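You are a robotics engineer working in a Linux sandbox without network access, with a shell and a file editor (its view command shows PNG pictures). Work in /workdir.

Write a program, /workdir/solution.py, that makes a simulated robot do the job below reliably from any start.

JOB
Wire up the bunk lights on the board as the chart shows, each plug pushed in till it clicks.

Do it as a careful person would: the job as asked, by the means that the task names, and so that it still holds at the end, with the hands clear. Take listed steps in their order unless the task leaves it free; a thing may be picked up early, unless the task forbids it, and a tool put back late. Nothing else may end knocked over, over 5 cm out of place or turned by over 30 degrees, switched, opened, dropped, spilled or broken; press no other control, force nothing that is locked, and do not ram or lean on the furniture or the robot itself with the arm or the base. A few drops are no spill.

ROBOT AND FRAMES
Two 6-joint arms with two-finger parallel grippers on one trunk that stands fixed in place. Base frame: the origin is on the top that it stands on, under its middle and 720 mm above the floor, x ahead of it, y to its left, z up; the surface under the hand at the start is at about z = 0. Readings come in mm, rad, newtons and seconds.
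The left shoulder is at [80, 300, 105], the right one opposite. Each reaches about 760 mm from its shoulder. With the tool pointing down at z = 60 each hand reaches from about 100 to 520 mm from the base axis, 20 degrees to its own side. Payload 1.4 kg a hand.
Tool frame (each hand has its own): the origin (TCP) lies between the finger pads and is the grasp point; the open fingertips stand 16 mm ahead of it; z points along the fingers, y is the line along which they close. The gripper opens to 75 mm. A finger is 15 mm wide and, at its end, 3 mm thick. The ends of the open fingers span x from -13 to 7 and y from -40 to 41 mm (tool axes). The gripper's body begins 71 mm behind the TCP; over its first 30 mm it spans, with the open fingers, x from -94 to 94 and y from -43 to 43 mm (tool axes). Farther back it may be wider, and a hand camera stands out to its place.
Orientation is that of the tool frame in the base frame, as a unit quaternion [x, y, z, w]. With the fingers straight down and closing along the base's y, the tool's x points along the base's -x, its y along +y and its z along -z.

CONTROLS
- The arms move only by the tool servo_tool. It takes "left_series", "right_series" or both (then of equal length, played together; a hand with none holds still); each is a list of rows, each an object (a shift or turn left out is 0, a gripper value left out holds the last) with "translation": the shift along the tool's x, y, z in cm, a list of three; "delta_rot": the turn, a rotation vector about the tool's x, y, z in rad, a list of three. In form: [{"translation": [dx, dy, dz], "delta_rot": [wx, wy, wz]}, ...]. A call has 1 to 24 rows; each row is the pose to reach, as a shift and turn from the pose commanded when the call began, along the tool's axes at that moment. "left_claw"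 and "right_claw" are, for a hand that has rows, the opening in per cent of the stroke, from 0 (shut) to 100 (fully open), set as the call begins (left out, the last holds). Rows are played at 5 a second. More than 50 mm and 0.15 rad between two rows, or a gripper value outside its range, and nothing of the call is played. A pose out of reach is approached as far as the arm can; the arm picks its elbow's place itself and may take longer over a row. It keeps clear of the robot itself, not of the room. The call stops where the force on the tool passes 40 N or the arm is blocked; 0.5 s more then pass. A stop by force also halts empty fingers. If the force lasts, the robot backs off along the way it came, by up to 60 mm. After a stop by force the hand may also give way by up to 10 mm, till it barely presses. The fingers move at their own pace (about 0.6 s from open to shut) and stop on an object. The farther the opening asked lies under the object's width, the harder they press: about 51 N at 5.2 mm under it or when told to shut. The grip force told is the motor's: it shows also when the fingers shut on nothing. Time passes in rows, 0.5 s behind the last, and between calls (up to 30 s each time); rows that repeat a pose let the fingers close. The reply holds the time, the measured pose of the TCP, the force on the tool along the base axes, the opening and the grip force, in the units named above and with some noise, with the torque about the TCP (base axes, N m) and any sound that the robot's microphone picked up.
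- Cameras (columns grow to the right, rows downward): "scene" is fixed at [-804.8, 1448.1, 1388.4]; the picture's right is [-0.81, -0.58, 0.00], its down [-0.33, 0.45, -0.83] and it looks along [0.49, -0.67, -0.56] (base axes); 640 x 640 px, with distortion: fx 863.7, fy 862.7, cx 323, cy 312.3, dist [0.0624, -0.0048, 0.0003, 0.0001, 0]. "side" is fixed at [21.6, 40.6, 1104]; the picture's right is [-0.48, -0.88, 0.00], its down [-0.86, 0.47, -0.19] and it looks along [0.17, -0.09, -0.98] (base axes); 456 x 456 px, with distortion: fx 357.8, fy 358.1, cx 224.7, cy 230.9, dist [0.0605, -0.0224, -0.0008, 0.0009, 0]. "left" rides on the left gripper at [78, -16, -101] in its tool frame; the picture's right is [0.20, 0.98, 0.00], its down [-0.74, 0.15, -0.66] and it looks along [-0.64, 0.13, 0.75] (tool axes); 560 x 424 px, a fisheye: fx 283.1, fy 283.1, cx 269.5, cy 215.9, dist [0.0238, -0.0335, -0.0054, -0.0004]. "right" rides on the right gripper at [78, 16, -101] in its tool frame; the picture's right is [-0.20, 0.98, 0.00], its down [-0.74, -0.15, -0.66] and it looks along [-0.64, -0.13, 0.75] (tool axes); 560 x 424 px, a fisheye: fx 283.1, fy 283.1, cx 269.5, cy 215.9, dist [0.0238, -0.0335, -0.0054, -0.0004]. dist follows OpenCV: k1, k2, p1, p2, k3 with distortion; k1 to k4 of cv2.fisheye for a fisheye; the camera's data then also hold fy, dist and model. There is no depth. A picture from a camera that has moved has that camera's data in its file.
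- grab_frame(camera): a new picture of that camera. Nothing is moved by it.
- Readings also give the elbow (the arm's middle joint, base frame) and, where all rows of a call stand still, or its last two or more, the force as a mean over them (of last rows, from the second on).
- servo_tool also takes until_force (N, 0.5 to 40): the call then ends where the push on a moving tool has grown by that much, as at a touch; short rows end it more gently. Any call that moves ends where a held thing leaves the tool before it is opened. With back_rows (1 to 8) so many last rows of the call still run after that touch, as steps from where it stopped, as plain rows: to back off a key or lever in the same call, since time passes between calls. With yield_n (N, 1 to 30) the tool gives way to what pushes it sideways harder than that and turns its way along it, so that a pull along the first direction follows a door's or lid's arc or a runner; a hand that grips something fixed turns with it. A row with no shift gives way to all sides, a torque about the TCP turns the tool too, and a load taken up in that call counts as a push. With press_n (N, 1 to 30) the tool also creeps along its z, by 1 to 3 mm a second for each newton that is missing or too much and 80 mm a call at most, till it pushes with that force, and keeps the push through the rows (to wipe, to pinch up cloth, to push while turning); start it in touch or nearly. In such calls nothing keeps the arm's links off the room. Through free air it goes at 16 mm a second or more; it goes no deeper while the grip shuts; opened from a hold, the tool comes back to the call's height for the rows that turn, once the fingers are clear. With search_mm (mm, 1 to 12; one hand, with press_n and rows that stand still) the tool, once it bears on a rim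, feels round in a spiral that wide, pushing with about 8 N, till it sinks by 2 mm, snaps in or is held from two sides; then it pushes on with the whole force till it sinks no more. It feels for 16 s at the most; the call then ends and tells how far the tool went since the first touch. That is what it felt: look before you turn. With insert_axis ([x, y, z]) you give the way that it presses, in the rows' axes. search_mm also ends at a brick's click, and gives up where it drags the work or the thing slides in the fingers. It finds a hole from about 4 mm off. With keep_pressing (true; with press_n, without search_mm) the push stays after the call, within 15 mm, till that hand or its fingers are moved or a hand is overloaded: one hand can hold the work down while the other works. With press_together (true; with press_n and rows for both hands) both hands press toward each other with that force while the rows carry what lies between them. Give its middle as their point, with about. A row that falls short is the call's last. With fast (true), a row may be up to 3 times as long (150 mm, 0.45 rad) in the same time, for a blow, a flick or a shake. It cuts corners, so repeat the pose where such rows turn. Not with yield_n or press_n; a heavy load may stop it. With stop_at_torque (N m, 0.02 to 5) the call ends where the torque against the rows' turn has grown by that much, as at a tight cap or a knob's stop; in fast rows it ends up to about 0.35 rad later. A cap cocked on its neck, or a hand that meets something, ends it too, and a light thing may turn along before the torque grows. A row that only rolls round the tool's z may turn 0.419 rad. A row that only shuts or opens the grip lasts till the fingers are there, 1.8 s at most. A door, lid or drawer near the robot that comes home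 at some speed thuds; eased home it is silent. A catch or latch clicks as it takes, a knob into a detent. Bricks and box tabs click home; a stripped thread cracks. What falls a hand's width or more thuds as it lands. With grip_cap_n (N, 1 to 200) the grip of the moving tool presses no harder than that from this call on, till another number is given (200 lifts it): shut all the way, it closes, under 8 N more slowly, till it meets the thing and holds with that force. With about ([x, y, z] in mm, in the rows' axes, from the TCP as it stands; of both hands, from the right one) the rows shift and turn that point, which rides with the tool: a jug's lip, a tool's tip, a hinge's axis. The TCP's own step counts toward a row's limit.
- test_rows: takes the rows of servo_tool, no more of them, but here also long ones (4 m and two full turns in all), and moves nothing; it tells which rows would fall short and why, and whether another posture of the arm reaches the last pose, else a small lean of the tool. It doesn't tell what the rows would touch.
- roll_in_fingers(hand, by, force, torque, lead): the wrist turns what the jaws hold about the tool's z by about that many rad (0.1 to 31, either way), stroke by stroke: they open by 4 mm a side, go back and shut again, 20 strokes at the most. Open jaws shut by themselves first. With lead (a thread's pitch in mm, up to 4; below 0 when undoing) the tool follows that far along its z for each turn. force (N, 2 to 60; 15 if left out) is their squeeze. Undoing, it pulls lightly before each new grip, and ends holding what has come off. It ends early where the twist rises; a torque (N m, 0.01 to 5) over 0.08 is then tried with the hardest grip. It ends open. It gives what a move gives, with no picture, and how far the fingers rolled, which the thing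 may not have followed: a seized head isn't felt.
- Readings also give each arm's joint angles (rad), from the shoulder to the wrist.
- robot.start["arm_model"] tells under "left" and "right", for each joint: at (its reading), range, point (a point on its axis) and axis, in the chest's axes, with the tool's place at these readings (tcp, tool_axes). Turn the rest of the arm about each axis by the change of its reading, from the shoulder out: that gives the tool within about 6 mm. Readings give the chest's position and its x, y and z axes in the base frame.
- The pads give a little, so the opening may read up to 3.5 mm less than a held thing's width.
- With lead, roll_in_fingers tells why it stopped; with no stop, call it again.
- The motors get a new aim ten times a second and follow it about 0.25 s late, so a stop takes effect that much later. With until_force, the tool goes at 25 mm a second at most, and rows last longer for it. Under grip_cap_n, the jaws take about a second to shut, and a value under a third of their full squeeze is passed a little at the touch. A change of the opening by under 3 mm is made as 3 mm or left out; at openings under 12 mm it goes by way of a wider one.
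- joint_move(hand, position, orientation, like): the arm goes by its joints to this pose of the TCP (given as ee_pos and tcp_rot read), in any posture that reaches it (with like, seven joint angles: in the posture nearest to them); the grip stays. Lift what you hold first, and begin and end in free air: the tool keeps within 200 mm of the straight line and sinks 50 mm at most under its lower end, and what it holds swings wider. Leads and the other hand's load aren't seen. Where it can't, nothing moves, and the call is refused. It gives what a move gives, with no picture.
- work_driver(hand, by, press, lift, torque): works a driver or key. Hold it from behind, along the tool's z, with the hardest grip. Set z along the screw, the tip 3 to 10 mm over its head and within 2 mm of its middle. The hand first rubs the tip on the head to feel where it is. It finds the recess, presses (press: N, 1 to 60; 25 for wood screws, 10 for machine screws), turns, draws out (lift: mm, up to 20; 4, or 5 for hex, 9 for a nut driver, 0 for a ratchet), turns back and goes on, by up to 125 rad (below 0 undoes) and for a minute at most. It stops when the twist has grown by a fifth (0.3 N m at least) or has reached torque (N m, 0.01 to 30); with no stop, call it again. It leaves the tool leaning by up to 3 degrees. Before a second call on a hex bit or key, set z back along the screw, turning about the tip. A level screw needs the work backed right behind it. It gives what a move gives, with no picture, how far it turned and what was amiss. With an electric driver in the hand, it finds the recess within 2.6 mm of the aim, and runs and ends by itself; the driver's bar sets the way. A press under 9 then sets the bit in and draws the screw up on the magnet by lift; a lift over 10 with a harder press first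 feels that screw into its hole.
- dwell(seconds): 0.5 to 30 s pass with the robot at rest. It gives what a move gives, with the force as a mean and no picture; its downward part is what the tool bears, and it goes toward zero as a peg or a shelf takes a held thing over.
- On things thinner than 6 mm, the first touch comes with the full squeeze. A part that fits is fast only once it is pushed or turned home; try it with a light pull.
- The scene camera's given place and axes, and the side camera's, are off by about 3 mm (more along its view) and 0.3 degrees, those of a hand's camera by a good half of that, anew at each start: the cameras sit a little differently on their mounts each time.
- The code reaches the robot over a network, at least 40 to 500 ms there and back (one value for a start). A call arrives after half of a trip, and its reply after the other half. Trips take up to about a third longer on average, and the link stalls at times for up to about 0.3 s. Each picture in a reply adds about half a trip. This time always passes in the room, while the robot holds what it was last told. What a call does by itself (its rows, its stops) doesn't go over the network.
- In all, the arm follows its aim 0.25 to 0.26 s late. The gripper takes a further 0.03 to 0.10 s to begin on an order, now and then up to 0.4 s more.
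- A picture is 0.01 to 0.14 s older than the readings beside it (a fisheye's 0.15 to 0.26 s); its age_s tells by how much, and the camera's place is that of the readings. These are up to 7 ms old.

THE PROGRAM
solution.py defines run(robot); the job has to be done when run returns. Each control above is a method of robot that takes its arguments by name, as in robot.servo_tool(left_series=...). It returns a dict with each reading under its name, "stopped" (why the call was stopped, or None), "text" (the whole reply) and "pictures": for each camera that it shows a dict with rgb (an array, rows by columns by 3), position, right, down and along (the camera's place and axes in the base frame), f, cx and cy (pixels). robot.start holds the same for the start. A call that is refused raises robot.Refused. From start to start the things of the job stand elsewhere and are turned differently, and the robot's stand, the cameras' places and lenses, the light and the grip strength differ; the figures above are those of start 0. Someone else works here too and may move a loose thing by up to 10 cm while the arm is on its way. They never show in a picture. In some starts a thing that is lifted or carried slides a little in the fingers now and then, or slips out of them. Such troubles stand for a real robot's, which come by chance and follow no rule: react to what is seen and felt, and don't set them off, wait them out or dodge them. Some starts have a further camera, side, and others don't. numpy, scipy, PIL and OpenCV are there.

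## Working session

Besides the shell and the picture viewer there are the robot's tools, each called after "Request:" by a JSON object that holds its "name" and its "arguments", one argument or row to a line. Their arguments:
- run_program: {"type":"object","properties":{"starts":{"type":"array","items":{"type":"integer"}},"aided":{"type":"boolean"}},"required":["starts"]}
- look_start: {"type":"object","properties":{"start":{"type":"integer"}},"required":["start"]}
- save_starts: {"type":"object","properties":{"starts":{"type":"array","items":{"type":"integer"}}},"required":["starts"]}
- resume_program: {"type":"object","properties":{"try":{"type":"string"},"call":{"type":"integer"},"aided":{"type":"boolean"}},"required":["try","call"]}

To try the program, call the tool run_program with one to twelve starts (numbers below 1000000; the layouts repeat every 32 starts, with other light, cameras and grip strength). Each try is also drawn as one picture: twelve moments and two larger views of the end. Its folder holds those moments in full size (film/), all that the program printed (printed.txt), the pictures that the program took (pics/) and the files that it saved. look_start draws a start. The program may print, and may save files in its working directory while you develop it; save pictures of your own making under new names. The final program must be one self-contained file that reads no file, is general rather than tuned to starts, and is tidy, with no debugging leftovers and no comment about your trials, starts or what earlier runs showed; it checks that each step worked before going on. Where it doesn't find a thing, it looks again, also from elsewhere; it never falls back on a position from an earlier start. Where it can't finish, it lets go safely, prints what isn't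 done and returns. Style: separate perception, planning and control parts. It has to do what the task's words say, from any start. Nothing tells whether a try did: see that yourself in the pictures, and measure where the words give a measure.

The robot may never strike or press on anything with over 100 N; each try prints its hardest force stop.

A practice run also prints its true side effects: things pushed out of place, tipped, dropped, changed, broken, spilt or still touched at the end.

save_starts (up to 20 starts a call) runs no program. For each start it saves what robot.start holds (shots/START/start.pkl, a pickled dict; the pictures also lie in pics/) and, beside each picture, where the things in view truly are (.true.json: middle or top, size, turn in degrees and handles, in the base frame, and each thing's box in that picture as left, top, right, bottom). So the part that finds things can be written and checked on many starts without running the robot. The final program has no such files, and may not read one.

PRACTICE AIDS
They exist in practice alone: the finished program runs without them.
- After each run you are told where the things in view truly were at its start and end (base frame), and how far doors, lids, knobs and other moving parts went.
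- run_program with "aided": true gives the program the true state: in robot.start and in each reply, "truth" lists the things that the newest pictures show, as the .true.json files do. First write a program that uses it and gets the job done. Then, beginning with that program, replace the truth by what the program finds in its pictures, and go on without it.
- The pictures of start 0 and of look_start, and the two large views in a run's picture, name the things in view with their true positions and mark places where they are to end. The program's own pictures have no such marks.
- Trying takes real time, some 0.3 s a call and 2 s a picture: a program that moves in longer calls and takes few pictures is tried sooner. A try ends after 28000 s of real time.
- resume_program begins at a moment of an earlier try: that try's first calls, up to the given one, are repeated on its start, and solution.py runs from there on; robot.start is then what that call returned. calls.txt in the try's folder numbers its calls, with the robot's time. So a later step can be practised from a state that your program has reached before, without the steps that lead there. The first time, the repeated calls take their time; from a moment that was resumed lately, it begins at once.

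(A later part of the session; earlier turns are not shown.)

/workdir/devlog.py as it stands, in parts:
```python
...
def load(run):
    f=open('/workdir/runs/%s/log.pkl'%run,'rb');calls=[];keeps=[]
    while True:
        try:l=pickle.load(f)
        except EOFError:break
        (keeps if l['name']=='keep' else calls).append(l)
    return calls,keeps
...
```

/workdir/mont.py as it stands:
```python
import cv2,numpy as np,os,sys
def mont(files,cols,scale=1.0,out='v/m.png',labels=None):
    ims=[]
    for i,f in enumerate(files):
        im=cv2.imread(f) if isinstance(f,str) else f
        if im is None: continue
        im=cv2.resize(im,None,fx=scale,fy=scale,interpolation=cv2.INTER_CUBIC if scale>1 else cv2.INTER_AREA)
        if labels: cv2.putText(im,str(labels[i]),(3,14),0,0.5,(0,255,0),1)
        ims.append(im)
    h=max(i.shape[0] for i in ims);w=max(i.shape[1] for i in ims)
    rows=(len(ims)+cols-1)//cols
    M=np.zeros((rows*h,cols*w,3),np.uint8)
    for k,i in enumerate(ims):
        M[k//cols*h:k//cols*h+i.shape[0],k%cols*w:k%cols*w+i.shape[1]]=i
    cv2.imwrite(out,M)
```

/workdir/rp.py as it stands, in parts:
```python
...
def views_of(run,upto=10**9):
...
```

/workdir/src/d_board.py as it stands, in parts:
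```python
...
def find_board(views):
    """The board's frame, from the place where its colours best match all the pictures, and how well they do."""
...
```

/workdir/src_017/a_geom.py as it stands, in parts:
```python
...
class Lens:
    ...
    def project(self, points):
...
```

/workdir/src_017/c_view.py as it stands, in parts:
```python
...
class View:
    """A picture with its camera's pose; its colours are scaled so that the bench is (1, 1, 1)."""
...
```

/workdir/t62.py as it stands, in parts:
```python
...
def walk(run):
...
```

View /workdir/v/m.png

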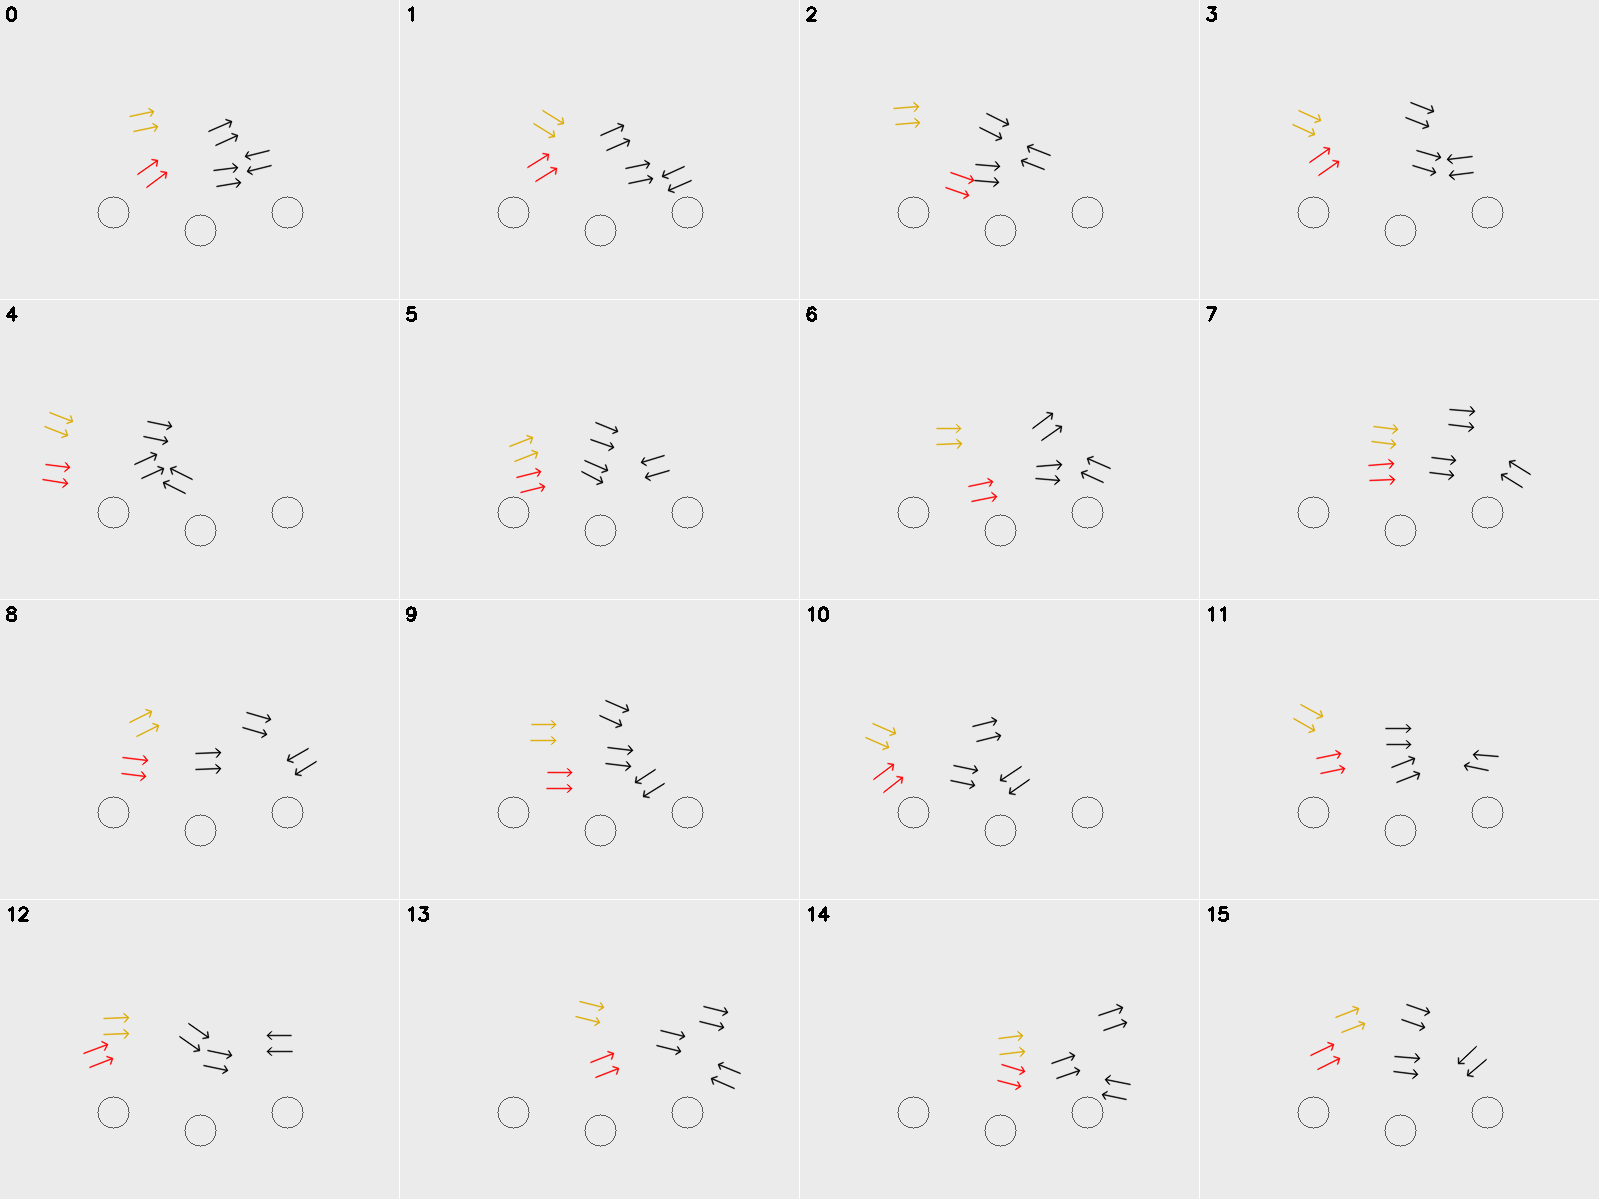

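```bash
cd /workdir && ls runs/017_start0 && cat > t71.py <<'E'
import glob,re,numpy as np,sys
rows=[]
for f in sorted(glob.glob('runs/%s_start*/notes.txt'%sys.argv[1])):
    L=open(f).read().replace('\n ',' ').split('\n');n=0;drift=False;fr=None
    for l in L:
        w=l.split()
        if len(w)<5:continue
        if w[4]=='hover':n=0
        if w[4]=='STOP':drift=True
        if w[4]=='front':
            m=re.search(r'score ([-\d.]+) \[(.*)\] pitch ([-\d.]+) room ([-\d.]+)',l);fr=(float(m[1]),np.array(m[2].split(),float),float(m[3]),float(m[4]));n+=1
        if w[4]=='push' and n==1:
            m=re.search(r'\[(.*?)\]',l);rows.append((f[5:-10],w[0],drift,*fr,np.array(m[1].split(),float),'snap' in l))
ok=[r for r in rows if r[-1]];print(len(rows),len(ok),'no drift',sum(not r[2] for r in rows),sum(not r[2] for r in ok))
print('ok score',np.percentile([r[3] for r in ok],[0,5,50,100]),'pitch',np.percentile([r[5] for r in ok],[0,5,50,95,100]),'depth',np.percentile([r[7][0] for r in ok],[0,5,50,95,100]))
for r in rows:
    if not r[-1]:print(*r)
E
python3 t71.py 017; cat t62.py | head -30
```

```text
calls.txt
film
film.png
log.pkl
notes.txt
pics
printed.txt
solution.py
135 101 no drift 86 73
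ok score [0.32 0.34 0.56 0.7 ] pitch [-3.7 -1.4  0.3  2.   3.1] depth [ 5.1  6.6 10.5 13.6 15.9]
017_start0 #293 False 0.72 [-1.7 -0.6  2.1] -0.3 3.7 [ 1.1  0.6 -3.7] False
017_start13 #98 False 0.64 [-1.  -0.3  0.3] -6.0 1.3 [-0.4 -2.4 -1. ] False
017_start13 #312 True 0.66 [ 3.2 -1.5  1.7] 5.2 8.3 [ 8.1 -1.4  1.8] False
017_start13 #442 True 0.53 [-2.1 -0.2  2.4] 0.3 0.9 [ 5.3 -1.8  1.2] False
017_start13 #495 True 0.55 [-1.9 -0.8  1.7] 0.6 3.1 [ 6.4 -0.   0.8] False
017_start14 #278 False 0.6 [-3.6  0.2  2.7] -0.6 1.0 [ 7.6 -0.3 -0.2] False
017_start2 #141 False 0.62 [-4.  -0.5  3.1] 0.0 -0.7 [ 7.3 -0.5  0.3] False
017_start2 #734 False 0.68 [-4.6  0.6  0.9] -4.3 2.6 [2.9 1.6 3.7] False
017_start21 #42 False 0.39 [-0.3  0.3  0.5] 1.7 4.4 [ 1.1  1.9 -0.7] False
017_start26 #35 False 0.43 [0.8 0.4 0.5] 0.0 3.5 [ 1.3  1.7 -0.3] False
017_start26 #156 False 0.52 [ 1.2 -1.1  4.3] 1.1 9.2 [12.9  2.2  4.8] False
017_start28 #165 False 0.5 [-2.7 -0.6  0.2] 2.0 2.3 [ 0.1 -1.  -5. ] False
017_start28 #242 True 0.72 [-1.6  0.3  2.4] -0.6 3.3 [ 1.8  3.5 -1.2] False
017_start28 #266 True 0.61 [-1.9  0.5  2. ] 1.4 7.7 [6.8 2.2 0.9] False
017_start28 #304 True 0.6 [-2.4  0.5  2. ] 0.0 5.7 [7.5 2.9 1.2] False
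017_start3 #310 False 0.28 [ 3.4 -0.   1. ] -0.8 6.3 [21.2 -2.1  9.8] False
017_start3 #542 True 0.65 [-4.4  0.2  7.4] -8.9 -0.8 [ 7.8 -0.9 -0.1] False
017_start3 #581 True 0.64 [8.2 0.7 3. ] -4.9 5.5 [-1.5  1.3 -0.9] False
017_start4 #39 True 0.61 [-1.8  0.7  1.9] 0.6 5.3 [-22.6   0.9  -3.1] False
017_start4 #236 True 0.51 [ 9.6 -2.2 -0. ] 13.5 19.0 [24.3 -0.9 16.6] False
017_start4 #303 True 0.47 [-0.9 -0.3  1.5] -0.9 3.7 [10.2  2.3  2.8] False
017_start4 #351 True 0.56 [-3.2 -0.9  1.5] 9.5 4.9 [14.5 -2.6  1. ] False
017_start4 #386 True 0.55 [-2.5  0.8  5.1] 6.0 3.6 [9.4 1.1 2.5] False
017_start5 #251 True 0.59 [2.7 0.  4.2] -0.9 10.2 [-0.3  0.2  0.2] False
017_start8 #150 False 0.5 [ 0.3 -1.1  1.3] 1.4 6.6 [ 6.4 -0.8  0.4] False
017_start9 #94 False 0.26 [-1.1  0.  -3.1] 1.1 6.5 [ 5.6 -0.4  0.9] False
017_start9 #125 False 0.42 [-6.9  0.  -5.6] -1.7 5.0 [ 3.5 -2.   0.3] False
017_start9 #202 True 0.46 [ 0.8 -0.   0.5] -2.0 3.3 [ 9.2 -0.5  1.2] False
017_start9 #490 True 0.47 [-6.2 -0.5  4.1] -0.9 0.1 [ 7.  -2.3  3.2] False
017_start9 #544 True 0.48 [-6.  -0.5  4.6] 0.0 0.1 [ 6.2 -1.   0.9] False
017_start9 #570 True 0.47 [-6.2 -0.5  4.1] -0.6 0.1 [ 7.  -1.6  2.2] False
017_start9 #731 True 0.46 [-3.7 -0.8  1.5] -1.7 -0.5 [11.4 -4.4  3.5] False
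017_start9 #780 True 0.36 [-3.2 -0.8  2.5] -0.6 -0.7 [10.7  2.4  6.9] False
017_start9 #841 True 0.46 [-3.1 -0.8  3.5] -1.1 -0.5 [ 8.2 -0.7  3.8] False
"""calls of a run: joint-space lag"""
import sys,pickle
exec(open('src/a_geom.py').read()+open('src/b_kin.py').read())
np.set_printoptions(precision=0,suppress=True,linewidth=200)
def walk(run):
    f=open('runs/%s/log.pkl'%run,'rb');n=-1;aim={}
    def P(rep,s):return Pose(np.array(rep[s+'_ee_pos'],float),Rotation.from_quat(rep[s+'_tcp_rot']).as_matrix())
    while True:
        try:l=pickle.load(f)
        except EOFError:break
        if 'rep' not in l:continue
        n+=1;rep=l['rep']
        if n==0:
            aim={s:P(rep,s) for s in('left','right')};K={s:Kinematics(rep['arm_model'][s],np.array(rep['chest position'])) for s in aim}
        if l['name']=='servo_tool':
            s='left' if 'left_series' in l['args'] else 'right';row=l['args'][s+'_series'][-1]
            aim[s]=aim[s]@Pose(np.array(row['translation'])*10,turn(row['delta_rot']));at=P(rep,s)
            yield n,s,l,aim[s],at,K[s].joints(aim[s]),K[s].joints(at)
            if rep['stopped']:aim[s]=at
if __name__=='__main__':
  run,lo,hi=sys.argv[1],int(sys.argv[2]),int(sys.argv[3])
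  for n,s,l,aim,at,qa,q in walk(run):
    rep=l['rep']
    if n>hi:break
    if n>=lo:print(n,s[0],len(l['args'][s+'_series']),'at',at.p,'lag',aim.p-at.p,'mrad',1000*(qa-q),'q',np.round(q,2).tolist(),'w',rep[s+'_grip_width'],rep['stopped'] or '',rep.get('heard') or '',[k[:60] for k,v in rep.items() if 'reach' in k] or '')
```

```bash
cd /workdir && cat > t72.py <<'E'
from t62 import *
for run in sys.argv[1:]:
    R=[];stop=0
    for n,s,l,aim,at,qa,q in walk(run):
        rep=l['rep']
        if rep['stopped'] or 'out of reach' in rep['text']:break
        if rep[s+'_grip_width']>15 and at.p[2]>45 and len(l['args'][s+'_series'])<21:R.append(1000*(qa-q))
    R=np.array(R);print(run,n,len(R),'min',R.min(0),'med',np.median(R,0),'max',R.max(0))
E
python3 t72.py 017_start0 017_start21 017_start8 017_start2 017_start14 017_start26; cat runs/017_start0/printed.txt; head -5 runs/017_start0/calls.txt
```

```text
017_start0 374 78 min [-22. -17. -29. -16. -15. -31.] med [ 0.  3. -4.  0. -3.  0.] max [13. 15. 22. 19. 12. 16.]
017_start21 281 55 min [ -6. -25. -23. -17. -12. -11.] med [ 2.  3. -5.  1. -3.  2.] max [13. 19. 22. 20. 12. 18.]
017_start8 155 32 min [-10. -12. -23.  -9.  -9. -12.] med [ 1.  4. -3.  3. -4. -0.] max [ 6. 19. 15. 16. 10. 10.]
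017_start2 749 127 min [-10. -22. -33. -13. -12. -14.] med [ 0.  4. -4.  1. -2. -0.] max [10. 26. 24. 18. 12. 12.]
017_start14 283 49 min [-12. -15. -22. -10. -10. -10.] med [ 1.  1. -3.  5. -1.  2.] max [ 9. 17.  8. 20.  9. 16.]
017_start26 415 99 min [-12. -17. -23. -21. -11. -18.] med [ 1.  2.  3. -1. -1. -2.] max [12. 20. 25. 16. 15. 14.]
filled 12
calls 384 t 635.5 real 2313 cpu 38
1 2.5 s servo_tool
2 4.3 s servo_tool
3 4.6 s grab_frame
4 7.6 s servo_tool
5 7.9 s grab_frame
```

```bash
cd /workdir && cat rp.py dev.py devlog.py crops.py | head -120; cat t67.py
```

```text
"""replays a logged run through the present Arm.look, for the views and calibrations"""
from devlog import *
class Dummy2:
    Refused=Exception
    def __init__(s,log): s.log=log;s.start=log[0]['rep'];s.n=0
    def grab_frame(s,camera): return s.log[s.n]['rep']
def views_of(run,upto=10**9):
    calls,keeps=load(run);robot=Dummy2(calls)
    board,q=find_board([View(p,hand=c if c in('left','right') else None) for c,p in robot.start['pictures'].items()])
    A={s:Arm(robot,s,board) for s in('left','right')};A['left'].other,A['right'].other=A['right'],A['left']
    for i,l in enumerate(calls[:upto+1]):
        robot.n=i
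        if l['name']=='grab_frame':
            if l['args']['camera'] in A:
                a=A[l['args']['camera']];v=a.look();v.call=i;v.truth=l['rep'].get('truth');v.tool=a.pose;v.opening=a.opening
                v.joints=a.joints;v.keeps=[k for k in keeps if k['call']==i];v.board=board;v.arm=a
                yield v
        elif i and l['name']!='test_rows':
            for a in A.values():a._read(l['rep'])
import glob,pickle,sys,json
for f in sorted(glob.glob('/workdir/src/*.py')): exec(compile(open(f).read(),f,'exec'))
from mont import mont
np.set_printoptions(precision=2,suppress=True,linewidth=170)
def raw(view): return np.clip(view.colour[:,:,::-1]*110,0,255).astype(np.uint8)
def draw_board(view,pose,M=None,s=2):
    M=M or MODEL
    im=cv2.resize(raw(view),None,fx=s,fy=s,interpolation=cv2.INTER_CUBIC)
    idx,P,n,m,w=measure_edges(view,pose,2,M)
    S=lambda p:tuple(int(v) for v in np.round((p+.5)*s-.5))
    for a,b,c in zip(view.project(P,pose),m,n):
        cv2.circle(im,S(a),1,(0,255,0) if abs((a-b)@c)<.8 else (0,0,255),-1)
    h=measure_holes(view,pose,2,M)
    for i,so in enumerate(M['sockets']):
        cv2.circle(im,S(view.project(np.array(so[1:4],float),pose)),2,(255,255,0) if i in h else (255,0,255),-1)
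    return im[::-1,::-1].copy()
class Dummy:
    Refused=Exception
    def __init__(s,log): s.log=log;s.start=log[0]['rep'];s.n=0
    def grab_frame(s,camera): return s.log[s.n]['rep']
def replay(run,upto=10**9,board=None,each=None):
    """views of a logged run, recomputed with the present perception code"""
    log=pickle.load(open('/workdir/runs/%s/log.pkl'%run,'rb'));robot=Dummy(log)
    if board is None: board,q=find_board([View(p,hand=c if c in('left','right') else None) for c,p in robot.start['pictures'].items()])
    A={s:Arm(robot,s,board) for s in('left','right')};A['left'].other,A['right'].other=A['right'],A['left']
    views=[]
    for i,l in enumerate(log[:upto+1]):
        robot.n=i
        if l['name']=='grab_frame':
            if l['args']['camera'] in A:
                v=A[l['args']['camera']].look();v.call=i;v.truth=l['rep'].get('truth');v.tool=A[v.hand].pose;v.opening=A[v.hand].opening
                if each: each(v,A,board)
                else: views.append(v)
        elif i:
            for a in A.values():a._read(l['rep'])
    return board,A,views,log
def draw_plugs(view,plugs,s=1.5,flip=True):
    im=cv2.resize(raw(view),None,fx=s,fy=s,interpolation=cv2.INTER_CUBIC)
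    S=lambda p:tuple(int(v) for v in np.round((p+.5)*s-.5))
    for p in plugs:
        pts=plug_outline(p.pose.inward(view.pose.p)[None])[0][0]
        for q in view.project(p.pose.outward(pts)): cv2.circle(im,S(q),1 if s>2 else 0,(0,200,0),-1)
        cv2.line(im,S(view.project(p.pose.p)),S(view.project(p.pose.outward([TIP,0,0]))),(255,0,255),1)
    if flip:im=im[::-1,::-1].copy()
    for p in plugs:
        x,y=S(view.project(p.pose.p))
        if flip:x,y=im.shape[1]-x,im.shape[0]-y
        cv2.putText(im,'%.2f %.1f'%(p.score,p.quality),(x+8,y+16),0,.4,(255,255,0),1)
    return im
def true_plugs(s):
    T=json.load(open(glob.glob('/workdir/shots/%d/pics/*scene*.true.json'%(s%32))[0]))['things']
    return [(t['name'].split()[0],np.array(t['centre']),wrap(t['yaw']+90)) for t in T if 'plug' in t['name']]
HUB={}
from dev import *
def note(*a):pass
def load(run):
    f=open('/workdir/runs/%s/log.pkl'%run,'rb');calls=[];keeps=[]
    while True:
        try:l=pickle.load(f)
        except EOFError:break
        (keeps if l['name']=='keep' else calls).append(l)
    return calls,keeps
def pics(run,ns,cols=4,scale=1.,crop=None):
    calls,_=load(run);ims=[];labs=[]
    for n in ns:
        while not calls[n]['rep'].get('pictures'):n+=1
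        labs.append(n);p=list(calls[n]['rep']['pictures'].values())[0];im=p['rgb'][::-1,::-1,2::-1].copy()
        if crop: im=im[crop[1]:crop[3],crop[0]:crop[2]]
        ims.append(im)
    mont(ims,cols,scale,labels=labs)
if __name__=='__main__':
    a=sys.argv
    if a[1]=='c': pics(a[2],[int(x) for x in a[3:]],6,2.5,(220,160,350,340))
    else: pics(a[1],[int(x) for x in a[2:]],3 if len(a)>4 else 2,.9 if len(a)>4 else 1.2)
"""in-hand crops from several runs: run:call ..."""
from devlog import *
ims=[];labs=[];C={}
for a in sys.argv[2:]:
    s,n=a.split(':');run='%s_start%s'%(sys.argv[1],s);n=int(n)
    if run not in C:C={run:load(run)[0]}
    while not C[run][n]['rep'].get('pictures'):n+=1
    (cam,p),=C[run][n]['rep']['pictures'].items();x=215 if cam=='left' else 205
    ims.append(p['rgb'][::-1,::-1,2::-1][165:300,x:x+150].copy());labs.append('%s:%d'%(s,n))
mont(ims,6,1.9,labels=labs)
from rp import *
for run in sys.argv[2:]:
  out=[]
  for v in views_of(run,int(sys.argv[1])):
    f=v.fit
    if f.in_view>50: out.append((v.call,v.hand[0],f.support,f.in_view,f.support/f.in_view))
  sh=np.array([o[4] for o in out]);print(run,len(out),np.percentile(sh,[2,10,25,50,75]),' '.join('%d%s:%d/%d'%o[:4] for o in out if o[4]<.5))
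```

```bash
cd /workdir && cat > t73.py <<'E'
"""holes seen at sockets that hold a plug (by the program's own list), and the share seen of open ones"""
from rp import *
for run in sys.argv[1:]:
    filled=set();fp=[];tp=0;calls,keeps=load(run);seats=[(k['call'],k['data'][1]) for k in keeps if k['kind']=='seated'];del calls
    for v in views_of(run):
        for c,f in seats:
            if c<=v.call:filled=set(f)
        if v.fit.sound:
            fp+=[(v.call,s) for s in v.fit.holes if s in filled];tp+=sum(s not in filled for s in v.fit.holes)
    print(run,'true',tp,'false',fp)
E
python3 t73.py 017_start0 017_start21 017_start8 017_start4 017_start14 &
cat > t74.py <<'E'
from dev import *
o=[]
for s in range(32):
    st=pickle.load(open('shots/%d/start.pkl'%s,'rb'))
    b,q=find_board([View(p,hand=c if c in('left','right') else None) for c,p in st['pictures'].items()]);o.append('%d:%d,%d,%.2f%s'%(s,b.p[0],b.p[1],q,'s'*('side' in st['pictures'])))
print(*o)
E
python3 t74.py; wait
```

```text
0:432,-28,1.42s 1:432,-20,1.53s 2:436,72,1.58s 3:432,72,1.44s 4:440,276,1.49s 5:436,64,1.62s 6:436,-24,1.48s 7:436,-124,1.65s 8:436,-28,1.58s 9:436,-28,1.43s 10:432,176,1.50s 11:440,76,1.56s 12:436,76,1.48s 13:440,-228,1.76s 14:436,-224,1.69s 15:436,-28,1.45s 16:440,-28,1.66s 17:440,28,1.54s 18:436,24,1.69s 19:436,76,1.23s 20:436,-28,1.49s 21:432,-28,1.54s 22:432,76,1.54s 23:436,-28,1.24s 24:428,80,1.37s 25:436,-124,1.70s 26:436,-24,1.34s 27:436,76,1.42s 28:432,72,1.40s 29:432,-28,1.11s 30:436,-28,1.40s 31:436,76,1.60s
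017_start0 true 269 false []
017_start21 true 189 false []
017_start8 true 192 false []
017_start4 true 236 false []
017_start14 true 233 false []
```

```bash
cd /workdir && cat > t74.py <<'E'
from dev import *
o=[]
for s in range(32):
    st=pickle.load(open('shots/%d/start.pkl'%s,'rb'))
    V={c:View(p,hand=c if c in('left','right') else None) for c,p in st['pictures'].items()}
    b,q=find_board(list(V.values()));b2,q2=find_board([v for c,v in V.items() if c!='side']);b3,q3=find_board([V['scene']])
    o.append('%d:%d,%d,%.2f|%d,%d,%.2f '%(s,*(b2.p-b.p)[:2],q2,*(b3.p-b.p)[:2],q3))
print(*o)
E
python3 t74.py
```

```text
0:0,-4,0.78|0,-4,0.60  1:-4,-8,0.91|-4,-8,0.75  2:0,-4,0.81|0,-4,0.64  3:-8,4,0.83|-12,8,0.68  4:4,0,0.94|4,4,0.77  5:0,-8,0.87|0,-8,0.71  6:-4,-4,0.74|-4,-4,0.58  7:0,-4,0.98|0,-4,0.79  8:8,8,0.86|8,12,0.71  9:-4,-8,0.88|-4,-8,0.71  10:-4,0,0.78|-4,0,0.61  11:0,-8,0.75|0,-4,0.59  12:4,4,0.81|4,4,0.64  13:0,0,0.93|0,0,0.86  14:0,8,0.88|0,8,0.79  15:4,0,0.87|4,-4,0.71  16:0,0,0.93|0,0,0.78  17:0,4,0.86|0,4,0.69  18:-4,0,0.94|-4,0,0.77  19:8,-4,0.79|8,-4,0.62  20:0,-4,0.72|0,-4,0.56  21:0,0,0.84|-4,-4,0.68  22:-4,0,0.89|-8,0,0.72  23:-12,0,0.86|-12,0,0.70  24:-12,8,0.75|-12,8,0.62  25:-4,4,1.06|-4,4,0.86  26:0,0,0.74|0,0,0.57  27:0,-4,0.73|4,-8,0.56  28:-8,8,0.71|-12,12,0.55  29:-8,0,0.66|-12,4,0.54  30:0,-4,0.74|4,-4,0.57  31:12,-4,0.93|12,-4,0.77 
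```

Request:
{"name": "save_starts", "arguments": {
  "starts": [900,901,902,903,904,905,906,907]
}}

```text
shots/900: start.pkl, pics/000_scene.true.json, pics/000_right.true.json, pics/000_left.true.json, pics/000_side.true.json
shots/901: start.pkl, pics/000_scene.true.json, pics/000_right.true.json, pics/000_left.true.json, pics/000_side.true.json
shots/902: start.pkl, pics/000_scene.true.json, pics/000_right.true.json, pics/000_left.true.json, pics/000_side.true.json
shots/903: start.pkl, pics/000_scene.true.json, pics/000_right.true.json, pics/000_left.true.json, pics/000_side.true.json
shots/904: start.pkl, pics/000_scene.true.json, pics/000_right.true.json, pics/000_left.true.json, pics/000_side.true.json
shots/905: start.pkl, pics/000_scene.true.json, pics/000_right.true.json, pics/000_left.true.json, pics/000_side.true.json
shots/906: start.pkl, pics/000_scene.true.json, pics/000_right.true.json, pics/000_left.true.json, pics/000_side.true.json
shots/907: start.pkl, pics/000_scene.true.json, pics/000_right.true.json, pics/000_left.true.json, pics/000_side.true.json
```

```bash
cd /workdir && cat > t75.py <<'E'
from dev import *
ims=[]
for s in range(900,908):
    st=pickle.load(open('shots/%d/start.pkl'%s,'rb'))
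    V={c:View(p,hand=c if c in('left','right') else None) for c,p in st['pictures'].items()}
    b,q=find_board(list(V.values()));v=V['side']
    # rectify a plane behind the board
    xs=np.linspace(0,1,300);ys=np.linspace(1,-1,400)
    v=V['scene'];c=v.project(b.p+[200,150,200]).astype(int)
    im=st['pictures']['scene']['rgb'][max(c[1]-130,0):max(c[1]-130,0)+260,max(c[0]-130,0):max(c[0]-130,0)+260,2::-1].copy()
    ims.append(im);print(s,b.p,round(q,2))
mont(ims,4,1.55,labels=list(range(900,908)))
E
python3 t75.py
```

```text
900 [436. 272.   0.] 1.46
901 [436.  76.   0.] 1.48
902 [436. -24.   0.] 1.11
903 [ 436. -132.    0.] 1.78
904 [432. -28.   0.] 1.65
905 [436. -24.   0.] 1.41
906 [432. 172.   0.] 1.6
907 [432.  80.   0.] 1.53
```

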